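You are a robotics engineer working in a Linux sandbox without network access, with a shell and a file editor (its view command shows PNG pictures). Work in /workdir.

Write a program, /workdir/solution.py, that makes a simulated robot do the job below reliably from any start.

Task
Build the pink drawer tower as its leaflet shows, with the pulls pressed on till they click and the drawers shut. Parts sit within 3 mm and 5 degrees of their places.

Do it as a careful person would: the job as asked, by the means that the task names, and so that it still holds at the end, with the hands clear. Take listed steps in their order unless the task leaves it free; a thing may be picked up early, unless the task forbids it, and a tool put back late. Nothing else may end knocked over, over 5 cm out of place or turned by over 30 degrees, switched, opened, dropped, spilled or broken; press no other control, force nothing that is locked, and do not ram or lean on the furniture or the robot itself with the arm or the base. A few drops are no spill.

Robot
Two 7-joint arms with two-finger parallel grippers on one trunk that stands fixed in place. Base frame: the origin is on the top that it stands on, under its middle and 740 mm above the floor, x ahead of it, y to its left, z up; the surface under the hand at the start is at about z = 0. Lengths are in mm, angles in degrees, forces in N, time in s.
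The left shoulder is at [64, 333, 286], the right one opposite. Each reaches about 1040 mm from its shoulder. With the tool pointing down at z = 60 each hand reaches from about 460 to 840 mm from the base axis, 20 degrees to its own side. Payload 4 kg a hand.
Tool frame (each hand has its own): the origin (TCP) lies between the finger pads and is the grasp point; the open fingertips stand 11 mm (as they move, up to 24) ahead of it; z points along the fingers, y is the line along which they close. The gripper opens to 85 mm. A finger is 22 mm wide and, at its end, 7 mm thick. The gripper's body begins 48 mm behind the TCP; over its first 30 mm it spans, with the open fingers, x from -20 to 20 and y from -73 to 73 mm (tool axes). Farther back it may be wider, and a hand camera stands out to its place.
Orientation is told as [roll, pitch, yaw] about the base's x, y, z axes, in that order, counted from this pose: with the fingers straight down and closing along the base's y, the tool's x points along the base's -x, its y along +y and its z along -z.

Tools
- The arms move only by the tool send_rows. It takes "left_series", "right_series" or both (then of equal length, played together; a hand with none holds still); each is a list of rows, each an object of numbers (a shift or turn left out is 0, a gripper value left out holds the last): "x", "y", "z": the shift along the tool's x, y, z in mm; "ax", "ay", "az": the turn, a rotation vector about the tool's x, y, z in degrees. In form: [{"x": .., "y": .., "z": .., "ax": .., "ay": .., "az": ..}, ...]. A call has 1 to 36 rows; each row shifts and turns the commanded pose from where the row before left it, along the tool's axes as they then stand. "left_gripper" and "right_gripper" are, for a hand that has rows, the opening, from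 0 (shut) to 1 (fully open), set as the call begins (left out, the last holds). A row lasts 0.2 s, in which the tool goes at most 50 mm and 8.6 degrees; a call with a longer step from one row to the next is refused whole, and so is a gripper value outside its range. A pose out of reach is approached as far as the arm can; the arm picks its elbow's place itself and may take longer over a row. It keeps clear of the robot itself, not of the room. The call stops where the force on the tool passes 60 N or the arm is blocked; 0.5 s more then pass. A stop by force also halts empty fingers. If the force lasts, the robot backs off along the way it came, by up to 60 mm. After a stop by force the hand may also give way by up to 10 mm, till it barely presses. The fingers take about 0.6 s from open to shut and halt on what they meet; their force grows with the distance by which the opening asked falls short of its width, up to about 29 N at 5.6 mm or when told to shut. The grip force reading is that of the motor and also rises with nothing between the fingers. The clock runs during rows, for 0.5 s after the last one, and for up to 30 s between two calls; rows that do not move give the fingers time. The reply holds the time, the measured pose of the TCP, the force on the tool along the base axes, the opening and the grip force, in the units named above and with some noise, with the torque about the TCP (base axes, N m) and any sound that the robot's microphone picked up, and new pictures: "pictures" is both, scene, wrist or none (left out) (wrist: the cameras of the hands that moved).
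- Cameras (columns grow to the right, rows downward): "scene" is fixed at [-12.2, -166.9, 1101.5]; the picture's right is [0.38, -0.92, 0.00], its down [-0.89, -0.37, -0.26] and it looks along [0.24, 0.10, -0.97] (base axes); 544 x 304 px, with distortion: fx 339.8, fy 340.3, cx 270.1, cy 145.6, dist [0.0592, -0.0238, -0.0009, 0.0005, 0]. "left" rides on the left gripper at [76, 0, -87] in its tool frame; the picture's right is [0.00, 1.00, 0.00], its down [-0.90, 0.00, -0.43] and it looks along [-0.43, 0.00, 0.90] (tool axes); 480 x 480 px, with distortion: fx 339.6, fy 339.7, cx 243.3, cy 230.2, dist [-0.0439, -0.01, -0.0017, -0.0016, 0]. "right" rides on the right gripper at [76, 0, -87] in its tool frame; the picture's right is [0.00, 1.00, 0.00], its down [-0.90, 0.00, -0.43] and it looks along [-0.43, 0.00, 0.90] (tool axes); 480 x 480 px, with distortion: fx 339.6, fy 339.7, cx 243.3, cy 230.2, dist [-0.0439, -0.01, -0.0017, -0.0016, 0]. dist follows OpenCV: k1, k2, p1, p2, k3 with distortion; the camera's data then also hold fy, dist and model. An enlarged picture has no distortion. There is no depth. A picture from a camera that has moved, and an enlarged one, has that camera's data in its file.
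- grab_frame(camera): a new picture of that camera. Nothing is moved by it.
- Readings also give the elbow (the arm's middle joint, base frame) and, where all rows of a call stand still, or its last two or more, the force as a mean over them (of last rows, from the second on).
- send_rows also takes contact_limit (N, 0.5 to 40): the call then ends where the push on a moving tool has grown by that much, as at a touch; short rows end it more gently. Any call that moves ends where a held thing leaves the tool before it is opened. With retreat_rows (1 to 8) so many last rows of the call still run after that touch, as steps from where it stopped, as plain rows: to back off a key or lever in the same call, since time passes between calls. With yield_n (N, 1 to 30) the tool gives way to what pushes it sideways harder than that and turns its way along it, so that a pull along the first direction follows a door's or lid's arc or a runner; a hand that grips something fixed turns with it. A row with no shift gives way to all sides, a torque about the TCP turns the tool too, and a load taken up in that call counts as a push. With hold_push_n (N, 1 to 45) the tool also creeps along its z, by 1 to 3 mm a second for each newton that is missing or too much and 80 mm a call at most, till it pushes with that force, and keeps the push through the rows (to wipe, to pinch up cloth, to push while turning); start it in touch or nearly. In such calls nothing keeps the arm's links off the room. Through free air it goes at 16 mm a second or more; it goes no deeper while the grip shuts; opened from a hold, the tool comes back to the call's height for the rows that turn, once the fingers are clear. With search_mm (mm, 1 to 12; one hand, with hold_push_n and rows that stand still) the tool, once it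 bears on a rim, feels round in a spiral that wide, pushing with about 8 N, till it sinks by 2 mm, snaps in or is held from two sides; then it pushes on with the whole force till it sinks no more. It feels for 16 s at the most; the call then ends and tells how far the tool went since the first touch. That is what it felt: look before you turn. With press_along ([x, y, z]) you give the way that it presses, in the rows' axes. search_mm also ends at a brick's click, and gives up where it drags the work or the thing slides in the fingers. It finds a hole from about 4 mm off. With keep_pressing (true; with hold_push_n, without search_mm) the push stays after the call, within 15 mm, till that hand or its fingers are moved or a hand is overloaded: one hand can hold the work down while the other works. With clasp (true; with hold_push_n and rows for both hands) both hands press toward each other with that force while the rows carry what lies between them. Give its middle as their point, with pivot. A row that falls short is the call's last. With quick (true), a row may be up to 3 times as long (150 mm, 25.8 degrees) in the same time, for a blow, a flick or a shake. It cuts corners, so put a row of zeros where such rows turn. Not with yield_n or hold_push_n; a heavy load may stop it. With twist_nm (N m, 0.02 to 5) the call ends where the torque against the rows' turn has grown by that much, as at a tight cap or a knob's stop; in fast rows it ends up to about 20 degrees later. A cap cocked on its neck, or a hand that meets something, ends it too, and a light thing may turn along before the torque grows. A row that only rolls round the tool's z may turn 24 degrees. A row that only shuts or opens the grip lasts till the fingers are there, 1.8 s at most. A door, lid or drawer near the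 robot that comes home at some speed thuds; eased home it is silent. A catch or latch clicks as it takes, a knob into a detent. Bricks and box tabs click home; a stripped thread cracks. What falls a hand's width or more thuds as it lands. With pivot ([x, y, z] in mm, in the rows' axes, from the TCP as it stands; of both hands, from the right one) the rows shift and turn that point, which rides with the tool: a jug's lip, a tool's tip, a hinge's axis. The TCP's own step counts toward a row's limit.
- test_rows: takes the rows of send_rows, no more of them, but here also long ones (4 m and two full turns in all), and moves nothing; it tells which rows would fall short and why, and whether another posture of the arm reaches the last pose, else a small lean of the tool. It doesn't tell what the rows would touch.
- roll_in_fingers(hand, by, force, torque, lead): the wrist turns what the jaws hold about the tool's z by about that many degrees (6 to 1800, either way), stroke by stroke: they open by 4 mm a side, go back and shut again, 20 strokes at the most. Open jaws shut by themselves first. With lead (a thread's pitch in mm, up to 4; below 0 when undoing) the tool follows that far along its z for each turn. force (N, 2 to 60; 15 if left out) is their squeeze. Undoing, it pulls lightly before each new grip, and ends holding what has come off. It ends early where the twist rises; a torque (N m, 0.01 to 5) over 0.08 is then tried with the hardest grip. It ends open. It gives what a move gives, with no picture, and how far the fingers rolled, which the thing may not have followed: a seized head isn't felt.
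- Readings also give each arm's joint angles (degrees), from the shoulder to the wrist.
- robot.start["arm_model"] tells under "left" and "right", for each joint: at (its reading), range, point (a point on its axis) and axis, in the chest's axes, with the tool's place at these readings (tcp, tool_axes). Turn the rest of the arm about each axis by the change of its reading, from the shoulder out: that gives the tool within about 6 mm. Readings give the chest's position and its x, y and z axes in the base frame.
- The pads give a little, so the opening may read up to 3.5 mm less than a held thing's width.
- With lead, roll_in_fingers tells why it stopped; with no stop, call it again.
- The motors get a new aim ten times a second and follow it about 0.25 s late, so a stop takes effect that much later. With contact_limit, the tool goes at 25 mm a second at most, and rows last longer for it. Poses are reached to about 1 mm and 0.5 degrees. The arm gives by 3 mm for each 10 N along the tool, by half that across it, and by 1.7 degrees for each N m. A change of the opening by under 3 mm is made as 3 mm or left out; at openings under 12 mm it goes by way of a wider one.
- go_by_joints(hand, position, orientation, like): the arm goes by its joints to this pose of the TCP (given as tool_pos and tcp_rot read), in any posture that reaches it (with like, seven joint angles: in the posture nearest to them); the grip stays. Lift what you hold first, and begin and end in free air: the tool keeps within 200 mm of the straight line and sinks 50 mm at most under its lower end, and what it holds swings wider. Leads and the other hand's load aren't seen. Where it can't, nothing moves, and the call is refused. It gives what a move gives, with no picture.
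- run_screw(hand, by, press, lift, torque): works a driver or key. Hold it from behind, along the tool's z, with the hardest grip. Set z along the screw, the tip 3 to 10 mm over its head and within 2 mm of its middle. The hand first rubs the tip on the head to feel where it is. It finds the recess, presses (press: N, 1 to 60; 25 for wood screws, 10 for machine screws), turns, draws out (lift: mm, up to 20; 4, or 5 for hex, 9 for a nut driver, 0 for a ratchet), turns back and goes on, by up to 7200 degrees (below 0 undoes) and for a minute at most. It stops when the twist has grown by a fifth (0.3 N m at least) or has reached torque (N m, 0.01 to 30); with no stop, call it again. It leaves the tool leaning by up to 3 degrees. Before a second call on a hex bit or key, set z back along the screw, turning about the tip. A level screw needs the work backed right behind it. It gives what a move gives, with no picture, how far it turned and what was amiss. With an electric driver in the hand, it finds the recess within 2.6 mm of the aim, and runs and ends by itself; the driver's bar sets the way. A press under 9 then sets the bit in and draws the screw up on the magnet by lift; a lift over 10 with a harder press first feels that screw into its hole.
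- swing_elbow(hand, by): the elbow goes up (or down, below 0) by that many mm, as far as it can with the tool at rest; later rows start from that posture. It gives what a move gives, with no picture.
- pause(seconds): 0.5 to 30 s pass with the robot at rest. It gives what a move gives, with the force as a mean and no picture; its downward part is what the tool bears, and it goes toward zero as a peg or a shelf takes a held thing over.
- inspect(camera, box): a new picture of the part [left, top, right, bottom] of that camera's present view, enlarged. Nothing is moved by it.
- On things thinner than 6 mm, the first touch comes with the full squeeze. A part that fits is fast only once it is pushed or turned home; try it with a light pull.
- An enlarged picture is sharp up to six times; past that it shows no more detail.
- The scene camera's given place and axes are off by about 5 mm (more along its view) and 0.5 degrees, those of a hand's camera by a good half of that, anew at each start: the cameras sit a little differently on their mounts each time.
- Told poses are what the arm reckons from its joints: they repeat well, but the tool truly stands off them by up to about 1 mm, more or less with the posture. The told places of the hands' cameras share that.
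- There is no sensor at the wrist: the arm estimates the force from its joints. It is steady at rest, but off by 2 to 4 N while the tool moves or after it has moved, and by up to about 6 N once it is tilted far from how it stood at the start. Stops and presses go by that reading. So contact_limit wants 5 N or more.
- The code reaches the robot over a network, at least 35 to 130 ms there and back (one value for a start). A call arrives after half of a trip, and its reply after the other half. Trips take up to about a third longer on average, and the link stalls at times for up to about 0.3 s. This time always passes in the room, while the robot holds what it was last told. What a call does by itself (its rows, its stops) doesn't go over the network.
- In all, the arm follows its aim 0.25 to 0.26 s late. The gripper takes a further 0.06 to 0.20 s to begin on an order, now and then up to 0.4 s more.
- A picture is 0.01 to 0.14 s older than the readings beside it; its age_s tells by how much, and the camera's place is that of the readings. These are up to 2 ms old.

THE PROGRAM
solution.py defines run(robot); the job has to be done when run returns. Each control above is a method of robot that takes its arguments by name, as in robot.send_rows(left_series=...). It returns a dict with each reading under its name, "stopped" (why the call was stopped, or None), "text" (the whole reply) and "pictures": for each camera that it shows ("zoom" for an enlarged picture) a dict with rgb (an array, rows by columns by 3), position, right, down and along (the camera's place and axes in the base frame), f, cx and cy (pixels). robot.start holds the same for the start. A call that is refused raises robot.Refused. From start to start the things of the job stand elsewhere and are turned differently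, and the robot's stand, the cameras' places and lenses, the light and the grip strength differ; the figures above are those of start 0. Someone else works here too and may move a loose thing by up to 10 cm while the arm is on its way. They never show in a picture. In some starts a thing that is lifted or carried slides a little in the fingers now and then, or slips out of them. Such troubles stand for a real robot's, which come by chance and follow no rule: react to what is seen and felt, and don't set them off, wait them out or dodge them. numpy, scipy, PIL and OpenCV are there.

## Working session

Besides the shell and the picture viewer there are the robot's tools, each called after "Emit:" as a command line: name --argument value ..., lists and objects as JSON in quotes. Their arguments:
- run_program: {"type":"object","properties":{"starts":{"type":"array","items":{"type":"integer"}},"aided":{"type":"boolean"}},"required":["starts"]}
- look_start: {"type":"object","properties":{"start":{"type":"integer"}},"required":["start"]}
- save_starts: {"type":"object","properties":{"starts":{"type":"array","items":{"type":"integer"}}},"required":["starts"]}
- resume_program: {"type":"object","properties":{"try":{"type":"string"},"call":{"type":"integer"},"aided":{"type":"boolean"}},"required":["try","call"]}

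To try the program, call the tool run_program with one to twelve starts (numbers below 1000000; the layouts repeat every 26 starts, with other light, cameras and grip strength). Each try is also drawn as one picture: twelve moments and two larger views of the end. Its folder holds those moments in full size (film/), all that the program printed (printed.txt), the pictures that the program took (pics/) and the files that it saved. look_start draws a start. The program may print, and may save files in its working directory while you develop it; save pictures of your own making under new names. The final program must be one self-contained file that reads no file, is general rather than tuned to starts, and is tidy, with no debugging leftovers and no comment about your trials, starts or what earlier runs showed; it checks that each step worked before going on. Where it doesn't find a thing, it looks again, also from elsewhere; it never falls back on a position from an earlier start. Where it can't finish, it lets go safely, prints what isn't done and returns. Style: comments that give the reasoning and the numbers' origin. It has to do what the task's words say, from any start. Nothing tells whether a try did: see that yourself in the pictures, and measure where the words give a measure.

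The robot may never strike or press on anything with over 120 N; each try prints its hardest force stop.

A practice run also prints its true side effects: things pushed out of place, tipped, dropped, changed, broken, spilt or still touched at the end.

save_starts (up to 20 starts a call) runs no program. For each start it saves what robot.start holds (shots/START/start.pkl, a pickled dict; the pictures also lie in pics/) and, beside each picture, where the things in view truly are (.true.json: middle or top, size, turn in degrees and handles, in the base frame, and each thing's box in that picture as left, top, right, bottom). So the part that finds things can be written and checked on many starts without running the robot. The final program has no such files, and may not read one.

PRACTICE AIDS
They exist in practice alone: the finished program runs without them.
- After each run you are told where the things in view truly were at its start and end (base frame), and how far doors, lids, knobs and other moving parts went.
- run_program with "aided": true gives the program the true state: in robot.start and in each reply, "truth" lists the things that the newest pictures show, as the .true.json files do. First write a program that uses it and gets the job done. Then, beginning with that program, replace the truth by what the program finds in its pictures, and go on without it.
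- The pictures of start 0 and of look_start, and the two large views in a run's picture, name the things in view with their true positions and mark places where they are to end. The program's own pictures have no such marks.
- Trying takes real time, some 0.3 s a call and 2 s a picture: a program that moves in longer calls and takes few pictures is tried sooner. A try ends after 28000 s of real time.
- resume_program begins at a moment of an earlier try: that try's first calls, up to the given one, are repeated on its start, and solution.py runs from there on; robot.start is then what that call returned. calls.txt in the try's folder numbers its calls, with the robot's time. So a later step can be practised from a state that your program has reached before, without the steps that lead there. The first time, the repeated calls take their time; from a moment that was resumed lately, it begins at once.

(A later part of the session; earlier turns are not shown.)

```bash
cd /workdir && wc -l src/*.py && cat src/66_track.py
```

```text
    13 src/00_head.py
    98 src/10_frames.py
   235 src/20_shapes.py
   372 src/30_vision.py
   328 src/40_robot.py
   201 src/45_find.py
   174 src/50_world.py
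   110 src/52_hunt.py
   201 src/55_grips.py
   163 src/60_travel.py
   125 src/65_survey.py
   291 src/66_track.py
   140 src/70_hands.py
   236 src/80_job.py
   116 src/90_dev.py
  2803 total


# ------------------------------------------------------------------ close looks

# The share of a part's edges that a close look finds: over SURE if it is there, and over CLEAR only if it also lies as supposed.
SURE, CLEAR = 0.4, 0.58


def fit_held(part, prior, pads, picture, others):
    """Fits a part between the `pads`, which leave it free only to slide and to turn about their line."""
    def trial(by, spread, spans, count):
        slide = shift(*pads[:3, :3] @ by)
        return best_fit(part.members, slide @ prior, [picture], spread, others, slide @ pads, spans, count)

    fit = trial([0, 0, 0], (1.3, 1, 1.5, 1, 4, 1), {0: (1, 1), 1: (1.5, 0.75), 2: (1, 1)}, 2)
    y = np.clip(apply(inv(pads) @ fit.pose @ inv(prior), pads[:3, 3])[1], -1.5, 1.5)
    # Things behind the part have edges too, so the less likely a slide and the less is seen, the better it has to fit.
    # Most slides go straight down.
    for gain, by, spread, spans in (
            (0.45, [0, y, 7], (1.2, 0.6, 8, 1, 3, 1), {0: (3, 1), 2: (12, 1), 4: (4, 2)}),
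            (0.9, [0, y, 0], (4, 0.6, 4, 1, 6, 1), {0: (8, 1), 2: (8, 1), 4: (12, 2)}),
            (1.5, [0, y, 0], (9, 0.6, 9, 1, 15, 1), {0: (24, 1.5), 2: (18, 1.5), 4: (28, 3)})):
        if gain < 1 or fit.match < SURE:
            slid = trial(by, spread, spans, 4)
            if slid.match - fit.match + (fit.oddness - slid.oddness) / 40 > gain / np.sqrt(max(slid.seen, 20)):
                fit = slid
    return fit


class Watch:
    """Measures parts from near by, and finds again those that have gone."""

    def __init__(self, scout):
        self.scout, self.pilot, self.world, self.rig = scout, scout.pilot, scout.world, scout.rig

    def lookout(self, arm, tool, parts, least, spot):
        """Takes the hand, turned as `tool`, to a place near that pose and at least so much higher,
        from which the parts' edges best tell where the `spot` is."""
        terrain, pose, others = self.world.terrain(tool[:3, 3], 500, 2.0), parts[0].pose, self.world.solids(parts)
        away = unit((tool[:3, :3] @ [-1, 0, -0.3]) * [1, 1, 0])
        back = unit(Z - tool[:3, 2])
        offsets = np.array([a * away + b * np.cross(Z, away) + c * back / back[2]
                            for a in (-35, 0, 35, 70, 105) for b in (-80, -40, 0, 40, 80) for c in least + np.array([0, 40, 85])])
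        poses = np.array([shift(*offset) @ tool for offset in offsets])
        views = np.array([arm.foresee(at) for at in poses])
        fit = (terrain.headroom(poses, arm.points, 6) > arm.air - 3) & (self.world.reach(arm, poses)[1] > 3)
        fit &= [view.within(view.project(spot + 20 * np.r_[np.eye(3)[:2], -np.eye(3)[:2]])).all() for view in views]
        doubts = []
        for offset, view in zip(offsets[fit], views[fit]):
            o = Outline(members_of(parts, pose), pose, view, others)
            J = o.gradient(pose, flat(*spot))
            # An edge that is far from the spot tells less: the part may lean, and the camera's errors grow across its view.
            trust = 0.5 * o.firmness / (1 + (norm(apply(pose, o.points) - spot) / 50) ** 2)
            H = J.T * trust @ J + np.diag(1 / np.square([5, 5, 2, 0.5, 0.5, 5]))
            # A degree of turn counts as a millimetre, and the arm errs by about 1 mm in 500 on its way from there.
            doubts.append(np.diag(np.linalg.inv(H)) @ [1, 1, 0.3, 0, 0, 1] + (norm(offset) / 500) ** 2)
        for k in np.argsort(doubts)[:3]:
            log('    lookout', np.round(offsets[fit][k]), round(doubts[k] ** 0.5, 2))  # dev
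            with contextlib.suppress(NoWay):
                return self.pilot.go(arm, poses[fit][k], tool)
        self.pilot.go(arm, self.pilot.above(arm, tool, least + 30), tool)

    def refit(self, part, pictures, loose=False):
        """The best fit of close pictures to a part that lies as it did, or nearly so if it is `loose`."""
        others = self.world.solids([part])
        angle = 24 if part.kind == 'pull' else 6
        fits = [fit_resting(p, pictures, others, 8, angle, (4, 15) if loose else (0.6, 0.2), 2) for p in turnings(part)]
        fit = max(fits, key=merit)
        log_fit('see_' + part.kind, fit)  # dev
        log('    merits', [round(merit(f)) for f in fits], 'moved', np.round(six_of(inv(part.pose) @ fit.pose), 1))  # dev
        return fit

    def study(self, part, arms=None):
        """Two close looks from different sides, which tell how a part lies even if it leans on something or has fallen over.
        Returns whether it is there."""
        pictures, poses, arms = [], [], arms or self.rig.free_arms
        while len(poses) < 2:
            arm = self.pilot.view(arms, part.middle, 150 + part.shape.radius, unlike=poses, slant=18)
            if arm is None:
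                break
            arms = [arm]
            poses.append(arm.pose)
            pictures.append(look_at(arm, around(part)))
        return bool(pictures) and self.make_out(part, pictures)

    def make_out(self, part, pictures):
        """Tells from close pictures how a part lies: as it did, or else in whatever way fits them clearly better."""
        if part.kind == 'pull' and len(pictures) == 2:  # only so small a part is enlarged so much that the views disagree
            pictures = [picture.halved() for picture in pictures]
            reconcile(pictures, part.shape.colour, part.middle, part.shape.radius + 12)
        fit = self.refit(part, pictures, loose=True)
        if part.lost or fit.match < CLEAR:
            odd = fit_any(self.world, part, pictures, 15, [fit.pose])
            log_fit('any_' + part.kind, odd)  # dev
            log('    NOTE any', round(fit.merit), round(odd.merit), np.round(odd.pose[2], 2), round(odd.old, 2))  # dev
            fit = odd if part.lost or odd.merit > 1.2 * fit.merit and odd.match > fit.match else fit
        self.last = fit  # dev
        if fit.match > SURE:
            part.pose = fit.pose
            part.pose = settled(part, self.world.floor(part))
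        return fit.match > SURE

    def examine(self, part, arm, tool):
        """A look at a part on the way to taking it."""
        self.lookout(arm, tool, [part], 70, part.middle)
        fit = self.refit(part, [look_at(arm, around(part))])
        if fit.match > (SURE + CLEAR) / 2:
            part.pose = fit.pose
        elif not self.study(part, [arm]):
            part.lost = True
            raise Setback(f'a {part.kind} is not where it was')

    def recount(self, pictures):
        """Checks the loose parts that the pictures should show, for whatever moved one part may have moved more.
        Those that are missed are looked for in the same pictures, lying as such parts usually do."""
        world, missed = self.world, []
        for part in [p for p in world.loose if p.kind in KIT and len(best_views(pictures, p, 2)) == 2]:
            fit = fit_resting(part, best_views(pictures, part, 2), world.solids([part]))
            if fit.seen > 2 * part.shape.radius and fit.match < 0.3:
                log('    NOTE recount', part.kind, round(fit.match, 2))  # dev
                part.lost = True
                missed.append(part)
        for found in search({p.kind for p in missed}, pictures, [p for p in world.known() if p.kind in KIT]):
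            part = min((p for p in missed if p.lost and p.kind == found.kind), key=lambda p: norm(p.middle - found.middle), default=None)
            if part and found.match > 0.5:
                log('  refound', part.kind, np.round(six_of(part.pose)), '->', np.round(six_of(found.pose)))  # dev
                part.pose, part.lost = found.pose, False
        self.scout.add_holders(pictures)

    def refind(self, part):
        """Looks for a part that isn't where it was: near by first, then all over the table. Returns whether it was found."""
        world, pictures, centre = self.world, [], np.r_[part.middle[:2], 0]
        last, refuted = Part(part.kind, shift(*centre[:2]) @ as_it_lies(part)), []
        nodes = sorted(self.scout.nodes, key=lambda n: norm(n - centre))
        for spots in ([centre, centre], nodes[:4], nodes[4:12], nodes[12:]):
            poses = []
            for spot in filter(world.relief.near_table, spots):
                arm = self.pilot.view(self.rig.free_arms, spot, 380, unlike=poses[-1:], slant=10)
                if arm:
                    poses.append(arm.pose)
                    pictures.append(arm.snap())
            if not poses:
                continue
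            self.recount(pictures)
            leads = search([part.kind], pictures, [p for p in world.known() if p.kind in KIT], rests=ALL_RESTS)
            views = best_views(pictures[-len(poses):], last, 2)
            if views:  # it may lean on something, or lie on the tower
                fit = fit_any(world, last, views, 100, [lead.pose for lead in leads])
                log('    NOTE stray', round(fit.match, 2), round(fit.old, 2), np.round(six_of(fit.pose)))  # dev
                leads = [Part(part.kind, fit.pose)] * int(fit.match > 0.33) + leads
            for lead in leads:
                if not any(map(lead.overlaps, refuted)):
                    part.pose = lead.pose
                    if self.study(part):
                        part.lost = False
                        self.scout.add_holders(pictures)
                        return True
                    refuted.append(lead)
            refuted = refuted[1:]  # the likeliest lead gets another chance
        part.pose = last.pose
        return False

    def in_hand(self, arm, prior):
        """The held part's pose, or None, and the picture that shows it. `prior` is where it would be if it has not slid."""
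        part = arm.held
        picture = look_at(arm, apply(prior, corners(part.shape.bounds[None] + [[-10], [10]])[0]))
        picture.blinds, blinds = arm.blinds(arm.pose, load=False), picture.blinds
        fit = fit_held(part, prior, arm.pose @ shift(z=tip_ahead(arm.width) - 8), picture, self.world.solids())
        log_fit('hand_' + part.kind, fit)  # dev
        log('    slid', np.round(six_of(shift(z=8 - tip_ahead(arm.width)) @ inv(arm.pose) @ fit.pose @ inv(prior) @ arm.pose @ shift(z=tip_ahead(arm.width) - 8)), 2))  # dev
        picture.blinds = blinds
        return fit.pose if fit.match > 0.25 else None, picture

    def frame(self):
        """The tower's uppermost pink parts. All have a little play, so those lower down tell less about the next seat."""
        return [p for p in self.world.tower if p.shape.colour == 'pink'][-3:]

    def locate(self, pictures):
        """Measures where the tower stands now; it is light and slides at any touch."""
        base, frame = self.world.tower[0], self.frame()
        level = flat(*base.pose[:2, 3], 0, yaw_of(base.pose))
        fit = best_fit(members_of(frame, base.pose), level, pictures, (8, 8, 1, 0.25, 0.25, 8), self.world.solids(frame),
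                       level @ shift(z=frame[-1].middle[2]), {0: (9, 1.5), 1: (9, 1.5), 5: (6, 1)})
        log_fit('tower', fit)  # dev
        log('    tower moved', np.round(six_of(inv(base.pose @ shift(z=frame[-1].middle[2])) @ fit.pose @ shift(z=frame[-1].middle[2])), 2))  # dev
        if fit.seen < 80:
            return
        base.lost = fit.match < 0.33
        if base.lost:
            raise Setback('the tower is not where it was')
        self.world.move(base, fit.pose)

    def refind_tower(self):
        """Looks for the tower up to 12 cm and 45 degrees from where it stood."""
        world, base, frame = self.world, self.world.tower[0], self.frame()
        spot = frame[-1].middle
        arm = self.pilot.view(self.rig.free_arms, spot, 330)
        if arm is None:
            raise Setback('the tower is out of sight')
        members, pictures = members_of(frame, base.pose), [arm.snap()]
        loose = [p for p in world.loose if p.shape.colour == 'pink']
        fits = [best_fit(members, base.pose @ turn(Z, yaw), pictures, (150, 150, 1, 0.25, 0.25, 30), (), shift(*spot),
                         {0: (120, 4), 1: (120, 4), 5: (5, 5)}, 3) for yaw in range(-45, 46, 15)]
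        fit = max((f for f in fits if not any(map(Part('base', f.pose).overlaps, loose))), key=merit, default=None)
        if fit is None or fit.match < SURE:
            raise Setback('the tower is nowhere to be seen')
        log_fit('tower', fit)  # dev
        log('    NOTE tower refound', np.round(six_of(inv(base.pose) @ fit.pose), 1))  # dev
        world.move(base, fit.pose)
        base.lost = False

    def measure_drawer(self, drawer, pictures):
        """A drawer may be drawn out, and has a millimetre of play to either side."""
        base = self.world.tower[0]
        riders = [p for p in self.world.riders(drawer) if p in self.world.tower]
        centred = base.pose @ shift(*apply(inv(base.pose), drawer.pose[:3, 3]) * [0, 1, 1])
        fit = best_fit(members_of(riders, drawer.pose), centred, pictures, (0.5, 5, 0.2, 0.1, 0.1, 0.4), self.world.solids(riders),
                       centred, {1: (10, 1)})
        log_fit('host', fit)  # dev
        log('    drawer at', np.round(six_of(inv(base.pose) @ fit.pose), 2))  # dev
        if fit.match > 0.25:
            self.world.move(drawer, fit.pose)

    def sight(self, arm, seat):
        """Measures the held part and its seat from one place, so that the arm's and the camera's errors cancel."""
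        host, spot = seat.host, seat.goal[:3, 3] + seat.entry * Z
        self.lookout(arm, seat.goal @ inv(arm.grasp), [host] if host.kind == 'drawer' else self.frame(), seat.entry + 25, spot)
        self.in_hand(arm)
        pictures = [look_at(arm, np.vstack([around(p) for p in self.frame()]))]
        self.locate(pictures)
        if host.kind == 'drawer':
            self.measure_drawer(host, pictures + [look_at(arm, seat.goal[:3, 3] + corners(np.array([[[-25, -25, 0], [25, 25, 20]]]))[0])])

    def sits(self, arm, part, seat):
        """Whether a picture shows the part in its seat. A plate hides the walls that it would be measured against,
        but its pegs leave it no play: if it lies level and low enough, it tells where the tower is."""
        plate, wide = part.kind in ('shelf', 'top'), [arm.snap()]
        if not plate:
            self.locate(wide)
        if seat.host.kind == 'drawer':
            self.measure_drawer(seat.host, wide)
        close = [look_at(arm, around(part))] if part.shape.radius < 20 else wide
        reach = 8 if plate else 3
        along = 0.3 if part.kind == 'divider' else reach  # a divider's ends are hidden, and the drawer's sides leave it no play
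        fit = best_fit(part.members, seat.goal, close, (along, reach, 2, 2, 2, 3), self.world.solids([part]), seat.goal,
                       {0: (along, 1), 1: (reach, 1)}, 2)
        miss = seat.miss(fit.pose)
        log_fit('check_' + part.kind, fit)  # dev
        log('    CHECK', part.kind, np.round(miss, 2))  # dev
        if fit.match < SURE or norm(miss[:3] * [3 / reach, 3 / reach, 1]) > 2.8 or norm(miss[3:]) > 4:
            return False
        if part.kind == 'pull':  # the pull of the storey below has much the same outline, but leaves the white lug bare
            lug = apply(seat.goal, [(x, -3.5, 0.5) for x in range(-7, 8)])
            uv = close[0].project(lug[~hidden(lug, close[0].pose[:3, 3], self.world.solids([part]))])
            if len(uv) and sample(close[0].colour('white') - close[0].colour('teal'), uv).mean() > 0:
                return False
        shifted = seat.goal @ flat(*miss[:2], 0, miss[5])
        if plate:
            self.world.move(seat.host, shifted @ inv(seat.place))
        part.pose = shifted if part.kind == 'drawer' else seat.goal
        return True

    def check(self, arm, part, seat):
        """Looks whether a part sits in its seat; a doubt gets more looks from other sides."""
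        world, poses = self.world, []
        part.pose, part.seat = seat.goal, seat
        with contextlib.suppress(NoWay):
            self.lookout(arm, arm.aim, [part] + [seat.host] * (seat.host.kind == 'drawer'), 25, part.middle)
        while arm:
            with contextlib.suppress(Setback):
                if self.sits(arm, part, seat):
                    return
            poses.append(arm.pose)
            arm = len(poses) < 3 and self.pilot.view(self.rig.free_arms, part.middle, 220, unlike=poses)
        part.seat, world.tower = None, [p for p in world.tower if p is not part]
        part.lost = not self.study(part)
        raise Setback(f'the {part.kind} does not sit right')

    def audit(self, arm):
        """Nothing holds the uppermost walls down, so a knock may have taken one off."""
        for wall in [p for p in self.frame() if p.kind == 'wall' and self.world.floor(p) < p.top - 12]:
            self.check(arm, wall, wall.seat)

    def face(self, drawer):
        """Measures a drawer from the front, for the parts above hide it."""
        base = self.world.tower[0]
        arm = self.pilot.view(self.rig.arms, apply(drawer.pose, [0, -60, 20]), 220, tool_at(yaw_of(base.pose) + 90, -22))
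        if arm:
            picture = arm.snap()
            self.locate([picture])
            self.measure_drawer(drawer, [picture])
```

```bash
cd /workdir && cat src/70_hands.py
```

```text
# ------------------------------------------------------------------ taking and putting

TOUCH = 8.0  # N; the force reading wanders by up to 4 N while the arm moves

# Where else to try when a part lands beside its guides, whose chamfers take up about a millimetre.
PECKS = [(0, 0), (1.4, 0), (-1.4, 0), (0, 1.4), (0, -1.4), (1.7, 1.7), (-1.7, -1.7), (1.7, -1.7), (-1.7, 1.7)]


class Hands:
    """All that is done by touching."""

    def __init__(self, watch):
        self.watch, self.pilot, self.world, self.rig = watch, watch.pilot, watch.world, watch.world.rig

    def take(self, plan):
        arm, part, planned = plan.arm, plan.part, plan.part.pose
        self.watch.examine(part, arm, planned @ plan.grip)
        change = six_of(inv(planned) @ part.pose)
        if norm(change[:3]) > 6 or norm(change[3:]) > 10:
            raise Setback(f'the {part.kind} lies otherwise than planned for')
        tool = part.pose @ plan.grip
        near = drawn_back(tool)
        above = self.pilot.above(arm, near, 0)
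        self.pilot.go(arm, above, tool)
        arm.send([arm.aim] * 2, opening_for(plan.width))
        arm.settle(above, 0.6, 0.5)
        play = arm.aim @ inv(above)
        if arm.send([play @ near, play @ tool], contact_limit=TOUCH) and arm.pose[2, 3] > tool[2, 3] + 2:
            raise Setback(f'the fingers met something over the {part.kind}')
        if part.top - part.bottom < 6:  # so flat a thing is only caught with the fingertips on the table
            arm.slide(-5 * Z, 2, contact_limit=TOUCH - 2)
        else:
            arm.settle(tool, 0.7, 0.6)
        arm.fingers(0)
        # The opening reads up to 3.5 mm too little, and a pull that is taken askew may turn to a narrower side.
        least = 8 if part.kind == 'pull' else max(plan.width - 4, 0.4 * plan.width)
        if not least < arm.opening < plan.width + (1 if plan.seat.host else 2.5):
            arm.fingers(opening_for(plan.width))
            raise Setback(f'the fingers missed the {part.kind} or have it askew')
        # The fingers have centred the part between them.
        off = apply(inv(arm.pose), tool[:3, 3])
        arm.held, arm.width, arm.grasp = part, plan.width, shift(y=-off[1]) @ inv(arm.pose) @ part.pose
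        if arm.slide(16 * Z, 4) or arm.line(self.pilot.above(arm, arm.aim, 10)):
            raise Setback(f'the {part.kind} does not come free')

    def release(self, arm):
        arm.let_go()
        arm.fingers(opening_for(arm.width))
        near = drawn_back(arm.aim)
        arm.send([near, self.pilot.above(arm, near, 0)])

    def lower(self, arm, goal, hover, under=6.0):
        """Lowers the held part from `hover` mm over a pose till it touches."""
        if arm.settle(shift(z=hover) @ goal @ inv(arm.grasp)):
            arm.slide(-(hover + under) * Z, 3, contact_limit=TOUCH)
        log('    lowered', np.round(six_of(inv(goal) @ arm.pose @ arm.grasp), 2))  # dev

    def lay(self, arm, seat):
        """Lays the held part down on the table, and looks how it has come to rest."""
        part, tool = arm.held, seat.goal @ inv(arm.grasp)
        self.pilot.go(arm, self.pilot.above(arm, tool, 20), tool)
        self.watch.in_hand(arm)
        arm.line(shift(z=10) @ seat.goal @ inv(arm.grasp), 12, contact_limit=TOUCH)
        self.lower(arm, seat.goal, 10, 10)
        self.release(arm)
        part.lost = not self.watch.study(part)

    def put(self, arm, seat, pecks):
        """Sets the held part into its seat in the tower."""
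        kind, hover = arm.held.kind, seat.entry + 3
        self.watch.sight(arm, seat)
        # A drawer has to clear the stop behind it, and a pull the drawer's rim.
        out = shift(y=-dict(drawer=6.0, pull=2.5).get(kind, 0.0))
        goal, tool = seat.goal @ out if kind == 'drawer' else seat.goal, seat.goal @ out @ inv(arm.grasp)
        self.pilot.go(arm, self.pilot.above(arm, shift(z=hover) @ tool, 12), tool)
        if arm.line(shift(z=hover) @ tool, 6, contact_limit=TOUCH):
            raise Setback(f'something is in the way of the {kind}')
        self.rig.heard = ''
        for x, y in pecks:
            arm.line(shift(z=hover) @ goal @ shift(x, y) @ inv(arm.grasp))
            self.lower(arm, goal @ shift(x, y), hover)
            # A part that lands on something with one corner turns in the pads at less force than the arm can feel.
            self.watch.in_hand(arm, 2.5)
            miss = six_of(inv(goal) @ arm.pose @ arm.grasp)
            if not -3.5 < miss[2] < hover - 1 or norm(miss[3:]) > 6:
                raise Setback(f'the {kind} has turned in the fingers, or does not rest where it should')
            if miss[2] < (6 if kind == 'pull' else 2.5) and norm(miss[3:]) < 3:  # a pull's stem is then in its hole
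                break
            arm.slide((hover - miss[2]) * Z)
        else:
            raise Setback(f'the {kind} does not go in')
        if kind == 'drawer':
            arm.slide(0.7 * Z)
            arm.slide(seat.goal[:3, 3] - goal[:3, 3] + 0.5 * goal[:3, 1], 2, contact_limit=TOUCH)
        self.release(arm)

    def fingertip(self, tips, way):
        """Takes a hand with shut fingers to the best of the poses `tips`, from which it is to push by `way`."""
        tools = np.array(tips) @ shift(z=-tip_ahead(0))
        terrain = self.world.terrain(tools[0, :3, 3], 360, 1.0)
        fit = terrain.headroom(tools, finger_points(0), 1) > 1
        fit &= np.minimum(*(terrain.headroom(shift(*at) @ tools, WRIST_POINTS, 8) for at in (0 * way, way))) > 6
        choices = [(cost + norm(rotvec(inv(arm.aim) @ tool)) / 400 + (arm in self.pilot.parked), arm, tool)
                   for arm in self.rig.arms for cost, tool in zip(reach_cost(self.world, arm, tools)[fit], tools[fit]) if cost < np.inf]
        if not choices:
            raise Setback('no finger can get there')
        return min(choices, key=lambda choice: choice[0])[1:]

    def press(self, pull, seat):
        """Presses a pull home with the flat ends of the shut fingers. In a pinch it would tip the drawer forward,
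        for its lug stands out over the edge; under a flat end it can't tip without rising."""
        spot = seat.goal @ shift(0, -8, pull.shape.bounds[1, 2] + 10)
        arm, tool = self.fingertip([spot @ tool_at(yaw, 0) for yaw in (90, -90)], -10 * Z)
        self.pilot.go(arm, self.pilot.above(arm, tool), tool)
        arm.fingers(0)
        arm.line(tool, 12)
        arm.settle(tool)
        arm.slide(-13 * Z, 3, contact_limit=TOUCH)
        while 'snap' not in self.rig.heard and arm.reading('force')[2] < 30 and arm.aim[2, 3] > tool[2, 3] - 25:
            if arm.slide(-2 * Z):
                break
        log('    pressed', np.round((arm.pose - tool)[:3, 3], 1), self.rig.heard)  # dev
        arm.line(self.pilot.above(arm, tool))

    def push_in(self, pull, by):
        """Pushes a drawer in by its pull's nose, with the edge of the shut fingers' end."""
        nose = pull.pose @ shift(0, pull.shape.bounds[0, 1] - 6, 5)
        tips = [nose @ shift(y=-7.5 * abs(np.sin(np.radians(yaw)))) @ tool_at(90 + yaw, -lean) @ shift(11) @ turn(Z, side)
                for lean in (12, 22, 35, 50) for yaw in (0, -35, 35) for side in (0, 180)]
        way = (6 + by) * nose[:3, 1]
        arm, tool = self.fingertip(tips, way)
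        self.pilot.go(arm, self.pilot.above(arm, tool), tool)
        arm.fingers(0)
        if not arm.line(tool, 12, contact_limit=TOUCH):
            arm.settle(tool)
            arm.slide(way, 2, contact_limit=TOUCH)
            arm.line(tool, 6)
        arm.line(self.pilot.above(arm, tool))
```

```bash
cd /workdir && cat src/80_job.py src/90_dev.py build.sh ed.py
```

```text
# ------------------------------------------------------------------ the job

# The leaflet's steps after the base.
STEPS = ['wall', 'wall', 'drawer', 'pull', 'divider', 'shelf'] * 2 + ['wall', 'wall', 'drawer', 'pull', 'divider', 'top', 'cup']


class Job:
    TRIES = 14

    def __init__(self, robot):
        self.rig = Rig(robot)
        self.world = World(self.rig)
        self.pilot = Pilot(self.world)
        self.scout = Scout(self.pilot)
        self.watch = Watch(self.scout)
        self.hands = Hands(self.watch)
        self.tried = [[] for _ in STEPS]  # the plans for each step, one entry for each go

    def seats(self, step):
        """The seat of a step's part, once for each way round in which it fits."""
        tower, kind = self.world.tower, STEPS[step]
        floor = 9 + 42 * (step // 6)  # the base is 9 mm thick, a wall 34 mm high and a shelf 8 mm thick
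        host = [p for p in tower if p.kind == 'drawer'][-1] if kind in ('pull', 'divider') else tower[0]
        place, entry, turns = dict(
            wall=(shift(PEG_X * (2 * (step % 2) - 1), 0, floor), 7, (0, 180)),
            drawer=(shift(0, -1, floor), 34, [0]),
            pull=(shift(0, -60, 14), 8.5, [0]),
            divider=(shift(0, 0, 4), 26, (0, 180)),
            shelf=(shift(0, 0, floor + 34), 15, [0]),
            top=(shift(0, 0, floor + 34), 15, [0]),
            cup=(shift(0, 22, floor - 3), 11, range(0, 360, 60)))[kind]
        return [Seat(place @ turn(Z, yaw), host, entry, step) for yaw in turns]

    @staticmethod
    def stops(spot, rests):
        return [Seat(flat(*spot, 0, yaw) @ rest) for rest in rests for yaw in range(0, 360, 60)]

    def ways(self, part, seats, shunned):
        """Plans for a part, or None, by ever more roundabout ways: straight to its seat, by way of a stop,
        with a poor grip and a stop at which it is set upright, or just into the open as it lies."""
        world, kind = self.world, part.kind
        yield plan_move(world, part, grips_of(kind), seats, (), shunned)
        spots = list(itertools.islice(world.free_spots(part), 3))
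        for spot in spots[:2]:
            yield plan_move(world, part, grips_of(kind), seats, self.stops(spot, STOPS[kind]), shunned)
        rests = STOPS[kind] + [lying(kind, turn(*way)) for way in HALFWAYS.get(kind, [])] + [as_it_lies(part)] * part.lies(ALL_RESTS)
        for spot in spots:
            yield plan_move(world, part, grips_of(kind, makeshift=True), seats, self.stops(spot, rests), shunned)
        grips = Grips.of(rough_grips(part)) if kind == 'pull' else grips_of(kind, makeshift=True)
        for spot in spots:
            yield plan_move(world, part, grips, self.stops(spot, [as_it_lies(part)]), (), shunned)

    def best_plan(self, parts, seats, shunned):
        """The cheapest plan for any of the parts, or None. Roundabout ways take long to plan, so a fair plan ends the search."""
        best, ways = None, [self.ways(part, seats, shunned) for part in parts]
        for effort in range(9):
            for plan in filter(None, (next(way, None) for way in ways)):
                best = plan if best is None or plan.cost < best.cost else best
                if best.cost < 2:
                    return best
            if best and (best.cost < 5 or effort):
                return best
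        return None

    def choose(self, kind, seats, shunned):
        """A plan for one of the loose parts of a kind. One that has fallen may lie in the way, or against the tower, so it goes first;
        those before the tower's front go next, to make room there."""
        world, base = self.world, self.world.tower[0]
        parts = sorted((p for p in world.loose if p.kind == kind), key=lambda p: norm(p.middle - apply(base.pose, [0, -70, 0])))
        urgent = [p for p in parts if not p.lies(RESTS) or np.all(abs(apply(inv(base.pose) @ p.pose, p.shape.hull)[:, :2]) < (56, 80), axis=1).any()]
        for cells, group in itertools.product(range(4), (urgent, [p for p in parts if p not in urgent])):
            with world.relief.shaved(group, cells):
                plan = self.best_plan(group, seats, shunned)
            if plan:
                return plan
        for part in parts:  # it may have been seen wrongly
            part.lost = not self.watch.study(part)
        raise Setback(f'no {kind} can be brought to its place')

    def recover(self):
        """Gets the hands into free air, finds again what is lost and looks the tower over."""
        world = self.world
        for arm in self.rig.arms:
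            arm.aim = arm.pose
            if world.terrain(arm.aim[:3, 3], 360, 2.0).headroom(arm.aim, arm.points, 6)[0] < arm.air:
                arm.line(self.pilot.above(arm, arm.aim, 10), 8)
        near = [arm for arm in self.rig.arms if norm((arm.aim - world.tower[0].pose)[:2, 3]) < 130]
        if world.tower[0].lost:
            self.watch.refind_tower()
        self.find_lost()
        if near:
            self.watch.audit(near[0])

    def find_lost(self):
        for part in self.world.parts:
            if part.lost and not any(self.watch.refind(part) for _ in range(2)):
                raise Impasse(f'a {part.kind} is nowhere to be seen')

    def persist(self, action, *arguments):
        """Does something over again till it works."""
        for tries in range(self.TRIES):
            try:
                if tries:
                    self.recover()
                return action(*arguments)
            except Setback as setback:
                log('SETBACK', setback)  # dev
                reason = setback
        raise Impasse(reason)

    def lay_aside(self, arm):
        """Lays the held part down in a way in which it rests, or else as it is turned now."""
        world, part, grip = self.world, arm.held, inv(arm.grasp)
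        part.pose = arm.pose @ arm.grasp
        spots = list(itertools.islice(world.free_spots(part), 4))
        for rests in (STOPS[part.kind], [as_it_lies(part)]):
            stops = [stop for spot in spots for stop in self.stops(spot, rests)]
            tools = np.array([stop.goal @ grip for stop in stops]).reshape(-1, 4, 4)
            costs = reach_cost(world, arm, tools) + (lean_of(tools) / 35) ** 2
            for k in np.argsort(costs)[:12]:
                terrain = world.terrain(tools[k, :3, 3], 330, 1.0)
                if costs[k] < 5 and terrain.headroom(tools[k], WRIST_POINTS, 8) > 6 and terrain.headroom(tools[k], finger_points(arm.width), 4) > -4:
                    with contextlib.suppress(NoWay):
                        return self.hands.lay(arm, stops[k])
        raise Setback(f'there is no room to lay the {part.kind} down')

    def open_steps(self):
        return sorted(set(range(len(STEPS))) - {part.seat.step for part in self.world.tower[1:]})

    def install(self):
        """Builds in the part of the first step that is open. A part that is still in the hand gets up to three goes at its seat."""
        hands, step = self.hands, self.open_steps()[0]
        tried, seats = self.tried[step], self.seats(step)
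        plan = tried[-1] if tried else None
        if plan and plan.seat.host and plan.arm.held is plan.part and sum(p is plan for p in tried) < 3:
            tried.append(plan)
        else:
            plan = None
            for arm in self.rig.arms:
                if arm.held:
                    self.lay_aside(arm)
        while not (plan and plan.seat.host):
            if len(tried) > 2 * self.TRIES or any(p.lost for p in self.world.parts):
                raise Setback(f'the {STEPS[step]} does not stay as it is laid down')
            plan = self.choose(STEPS[step], seats, tried)
            log('PLAN', plan.part.kind, np.round(plan.part.middle), plan.arm.name, 'width', plan.width, 'cost', round(plan.cost, 2), 'leans',  # dev
                round(lean_of(plan.part.pose @ plan.grip)), round(lean_of(plan.seat.goal @ plan.grip)), '' if plan.seat.host else f'STOP at {np.round(six_of(plan.seat.goal))}')  # dev
            tried.append(plan)
            hands.take(plan)
            mishap(self, plan)  # dev
            if plan.seat.host is None:
                hands.lay(plan.arm, plan.seat)
        hands.put(plan.arm, plan.seat, PECKS[:4 * sum(p is plan for p in tried) - 3])
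        if plan.part.kind == 'pull' and 'snap' not in self.rig.heard:
            hands.press(plan.part, plan.seat)
        self.watch.check(plan.arm, plan.part, plan.seat)
        self.world.tower[1:] = sorted(self.world.tower[1:] + [plan.part], key=lambda part: part.seat.step)
        if plan.part.kind == 'divider':  # the last look at this storey from above
            self.watch.audit(plan.arm)

    def shut(self, level, look):
        """Sees to it that a drawer is in as far as it goes."""
        drawer, pull = ([p for p in self.world.tower if p.kind == kind][level] for kind in ('drawer', 'pull'))
        for _ in range(4):
            if look:
                self.watch.face(drawer)
            out = -1 - apply(inv(self.world.tower[0].pose), drawer.pose[:3, 3])[1]
            log('    drawer', level, 'is out by', round(out, 2))  # dev
            if out < (2.3 if look else 1.5):  # from the front the measure is a millimetre less sure than from above
                return
            self.hands.push_in(pull, out + 0.7)
            look = True
        raise Setback('a drawer does not shut')

    def prepare(self):
        """Finds the kit. The base, on which all else depends, and the small pulls get a close look."""
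        world = self.world
        self.scout.survey()
        hands = np.mean([arm.chain.shoulder * [0, 1, 0] + 400 * X for arm in self.rig.arms], axis=0)
        while self.scout.missing():  # the search for a lost part also finds one that has fallen over
            kind = self.scout.missing()[0]
            part = Part(kind, shift(*hands) @ RESTS[kind][0])
            part.lost = True
            world.parts.append(part)
            self.find_lost()
            world.relief.clear_under(part)
        world.tower = [p for p in world.parts if p.kind == 'base']
        for part in [p for p in world.parts if p.kind in ('base', 'pull')]:
            self.persist(self.watch.study, part)

    def build(self):
        """Follows the leaflet. A knock may take a wall off and so open a step again, but not without end."""
        for _ in range(2 * len(STEPS)):
            checkpoint(self)  # dev
            if not self.open_steps():
                break
            step = self.open_steps()[0]
            if STEPS[step] in ('shelf', 'top'):
                self.persist(self.shut, step // 6, False)
            self.persist(self.install)
        else:
            raise Impasse('the tower keeps coming apart')
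        for level in range(3):
            self.persist(self.shut, level, True)

    def undone(self):
        steps = self.open_steps() if self.world.tower else range(len(STEPS))
        return [f'{STEPS[step]} (step {step + 1})' for step in steps] + ['shutting the drawers']

    def retire(self):
        """Lays down what is still held, on the spot if nowhere else, and parks the hands high over the table."""
        for arm in self.rig.arms:
            for _ in range(3):
                with contextlib.suppress(Setback):
                    if arm.held:
                        self.lay_aside(arm)
            with contextlib.suppress(Setback):
                if arm.held:
                    arm.slide(-arm.aim[2, 3] * Z, 5, contact_limit=TOUCH)
                    self.hands.release(arm)
        for arm in sorted(self.rig.arms, key=lambda arm: arm not in self.pilot.parked):
            with contextlib.suppress(Setback):
                self.pilot.make_way(arm, [arm.aim])


def run(robot):
    job = Job(robot)
    try:
        job.prepare()
        job.build()
        print('The tower is built: all parts were seen in their seats, and the drawers are shut.')
    except (Impasse, Setback, robot.Refused) as trouble:
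        print(f'Given up, for {trouble}. Not done: {", ".join(job.undone())}.')
    job.retire()


import time, pickle, traceback
_T0, _LOG, _N = time.time(), [], [0, 0, 0.0]
np.set_printoptions(suppress=True, linewidth=200)

def log(*a):
    if not _LOG: _LOG.append(open('log.txt', 'w'))
    print(f'[{time.time() - _T0:4.0f} {_N[2]:5.0f}]', *a, file=_LOG[0], flush=True)

def log_call(rig, name, arguments):
    _N[0] += 1; r = rig.reply; _N[2] = r.get('t', 0)
    if len(_N) == 3: _N.append(_N[2])
    if _N[2] - _N[3] > LIMIT: log('NOTE time limit'); raise SystemExit
    hand = arguments.get('hand') or ('left' if 'left_series' in arguments else 'right')
    opts = {k: (round(v, 2) if isinstance(v, float) else v) for k, v in arguments.items() if not k.endswith('series') and k not in ('hand', 'like', 'position', 'orientation')}
    extra = {k: v for k, v in r.items() if k not in ('text', 'pictures', 'stopped', 't') and not k.startswith(('left', 'right', 'chest', 'hardest', 'stops so'))}
    log('   .', name[:5], hand[0], len(arguments.get(hand + '_series', [])), opts or '', r[hand + '_tool_pos'], r[hand + '_tcp_rot'], 'lag', np.round((rig.arms[hand == 'right'].pose - rig.arms[hand == 'right'].aim)[:3, 3], 1), 'F', r[hand + '_force'], 'w', r[hand + '_gripper_width'],
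        'q', np.round(r[hand + '_joint angles']).astype(int).tolist(), extra or '', ('STOP ' + r['stopped']) if r['stopped'] else '')
    known = ('t:', 'left_', 'right_', 'chest ')
    for line in r['text'].splitlines():
        if line.strip() and not any(k in line for k in ('joints allow', 'so far', 'row 1')) and not line.startswith(known) and line != r['stopped']: log('   TEXT', line[:300])

def log_world(world):
    for p in world.parts: log('  part', p.kind, np.round(p.pose[:3, 3], 1), round(yaw_of(p.pose), 1), round(tilt_of(p.pose), 1), round(float(getattr(p, 'match', 0)), 2))
    h = world.terrain((400, 0), 700, 2.0).heights
    v = np.interp(h, [0, 12, 50, 100, 300, 2000], [0, 50, 110, 160, 225, 255]).astype(np.uint8)
    cv2.imwrite('terrain.png', cv2.applyColorMap(np.ascontiguousarray(v.T[::-1, ::-1]), cv2.COLORMAP_TURBO)[140:590])

def log_fit(name, *fits):
    _N[1] += 1
    ims = {}
    for fit in fits:
        for o, targets, w in fit.pairs:
            p = o.picture
            im = ims.setdefault(id(p), cv2.resize(p.rgb[:, :, ::-1], None, fx=1.5, fy=1.5, interpolation=cv2.INTER_CUBIC))
            trust = w / o.firmness
            for uv, t in zip(o.uv, trust):
                cv2.circle(im, tuple(np.round(((uv + .5) * 1.5 - .5) * 8).astype(int)), 7, (0, 255, 0) if t > 0.3 else (255, 80, 0), -1, cv2.LINE_AA, 3)
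    for k, im in enumerate(ims.values()): cv2.imwrite(f'f{_N[1]:03d}_{name}{k}.jpg', im, [cv2.IMWRITE_JPEG_QUALITY, 88])
    members, prior, pictures, spread, others, axes, spans = fits[0].args
    kinds = {id(s): k for k, s in SHAPES.items()}
    pics = [(p.told, p.f, p.mount, p.blinds, p.arm.name) for p in pictures]
    pickle.dump((_N[1], name, [(kinds[id(s)], T) for s, T in members], prior, pics, spread, list(others), axes, spans, fits[0].pose), open('fits.pkl', 'ab'))
    log(f'  fit f{_N[1]:03d} {name}', *[f'match {f.match:.2f} seen {f.seen:.0f} doubt {np.round(f.doubt, 2)}' for f in fits])

class Counted:
    """Counts the robot's calls, as calls.txt does."""
    def __init__(self, robot, start, n): self._r, self.start, self.n, self.Refused = robot, start, n, robot.Refused
    def __getattr__(self, name):
        def f(**k):
            self.n += 1
            return getattr(self._r, name)(**k)
        return f

def checkpoint(job):
    w, rig = job.world, job.rig
    state = dict(parts=[(p.kind, p.pose) for p in w.parts], seats=[p.seat and (p.seat.place, w.parts.index(p.seat.host), p.seat.entry, p.seat.step) for p in w.parts], tower=[w.parts.index(p) for p in w.tower], heights=w.relief.heights,
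                 arms=[(a.mount, a.aim, a in job.pilot.parked) for a in rig.arms], n=rig.robot.n)
    pickle.dump(state, open(f'ck{len(w.tower):02d}.pkl', 'wb'))
    log(f'=== checkpoint {len(w.tower)} at call {rig.robot.n}')
    if len(w.tower) >= STOP_AT: raise SystemExit

def restore_seats(job, state):
    w = job.world
    if 'seats' in state:
        for p, s in zip(w.parts, state['seats']): p.seat = s and Seat(s[0], w.parts[s[1]], *s[2:])
    else:
        tower = w.tower
        for step, p in enumerate(tower[1:]):
            w.tower = tower[:step + 1]
            p.seat = min(job.seats(step), key=lambda s: norm(s.miss(p.pose)[3:]))
        w.tower = tower

def mishap(job, plan):
    """Drops parts on purpose: DROPS maps a step to how far along the way to its seat."""
    step = job.open_steps()[0]
    if step in DROPS and plan.seat.host:
        share, arm = DROPS.pop(step), plan.arm
        goal = job.pilot.above(arm, plan.seat.goal @ plan.grip, 60)
        path = job.pilot.route(arm, goal, job.world.terrain())
        job.pilot.make_way(arm, path); job.pilot.parked.discard(arm)
        k = max(1, int(len(path) * share))
        job.pilot.follow(arm, path[:k])
        part, arm.held = arm.held, None
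        log('    NOTE drop', part.kind, np.round(six_of(arm.pose @ arm.grasp)))
        arm.send(path[k:k + 4] or [arm.aim] * 3, opening_for(arm.width))
        part.pose, part.lost = arm.pose @ arm.grasp, True
        raise Setback('dropped on purpose')

def run(robot):
    if STATE:
        import base64, zlib
        start, state = pickle.loads(zlib.decompress(base64.b64decode(STATE)))
        start = {**start, **{k: v for k, v in robot.start.items() if k != 'pictures'}}
        job = Job(Counted(robot, start, state['n'])); w = job.world
        w.parts = [Part(*p) for p in state['parts']]; w.tower = [w.parts[k] for k in state['tower']]; w.relief.heights = state['heights']
        restore_seats(job, state)
        for a, (mount, aim, parked) in zip(job.rig.arms, state['arms']):
            a.mount, a.aim, a.told_camera = mount, aim, start['told'][a.name]
            if parked: job.pilot.parked.add(a)
    else:
        start = robot.start
        job = Job(Counted(robot, start, 0))
    small = {**start, 'pictures': {k: {**v, 'rgb': 0 * np.asarray(v['rgb'])} for k, v in start['pictures'].items()}, 'told': {a.name: a.told_camera for a in job.rig.arms}}
    import zlib
    open('start.z', 'wb').write(zlib.compress(pickle.dumps(small)))
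    try:
        if not STATE: job.prepare()
        job.build()
        job.retire()
        log('NOTE done')
    except SystemExit:
        pass
    except Exception:
        log(traceback.format_exc()); print(traceback.format_exc()[-500:])
#!/bin/bash
# ./build.sh [stop_at [run_dir checkpoint]]   |   ./build.sh final
cd /workdir
if [ "$1" = final ]; then cat src/[0-8]*.py | grep -v '# dev$' > solution.py; exit; fi
cat src/*.py > solution.py
python3 - "$@" <<'P' >> solution.py
import sys, pickle, zlib, base64, glob
a = sys.argv[1:]
print(f'\nSTOP_AT = {a[0] if a else 99}'); import os; print('DROPS =', os.environ.get('DROPS', '{}')); print('LIMIT =', os.environ.get('LIMIT', '3200'))
if len(a) > 1:
    d = glob.glob(f'runs/{a[1]}*')[0]
    start = pickle.loads(zlib.decompress(open(d + '/start.z', 'rb').read())); state = pickle.load(open(f'{d}/ck{int(a[2]):02d}.pkl', 'rb'))
    print(f'STATE = "{base64.b64encode(zlib.compress(pickle.dumps((start, state)))).decode()}"')
    print('resume', d, 'call', state['n'], file=sys.stderr)
else:
    print('STATE = None')
P
python3 -c "import solution"
def sub(f, a, b):
    import glob
    f = glob.glob(f'/workdir/src/{f}*')[0]
    s = open(f).read(); assert s.count(a) == 1, (f, a, s.count(a)); open(f, 'w').write(s.replace(a, b))
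def cut(f, a, b, new):
    """Replaces from the start of a up to the start of b."""
    import glob
    f = glob.glob(f'/workdir/src/{f}*')[0]
    s = open(f).read(); assert s.count(a) == 1, (f, a, s.count(a)); i = s.index(a); j = s.index(b, i + 1) if b else len(s)
    open(f, 'w').write(s[:i] + new + s[j:])
```

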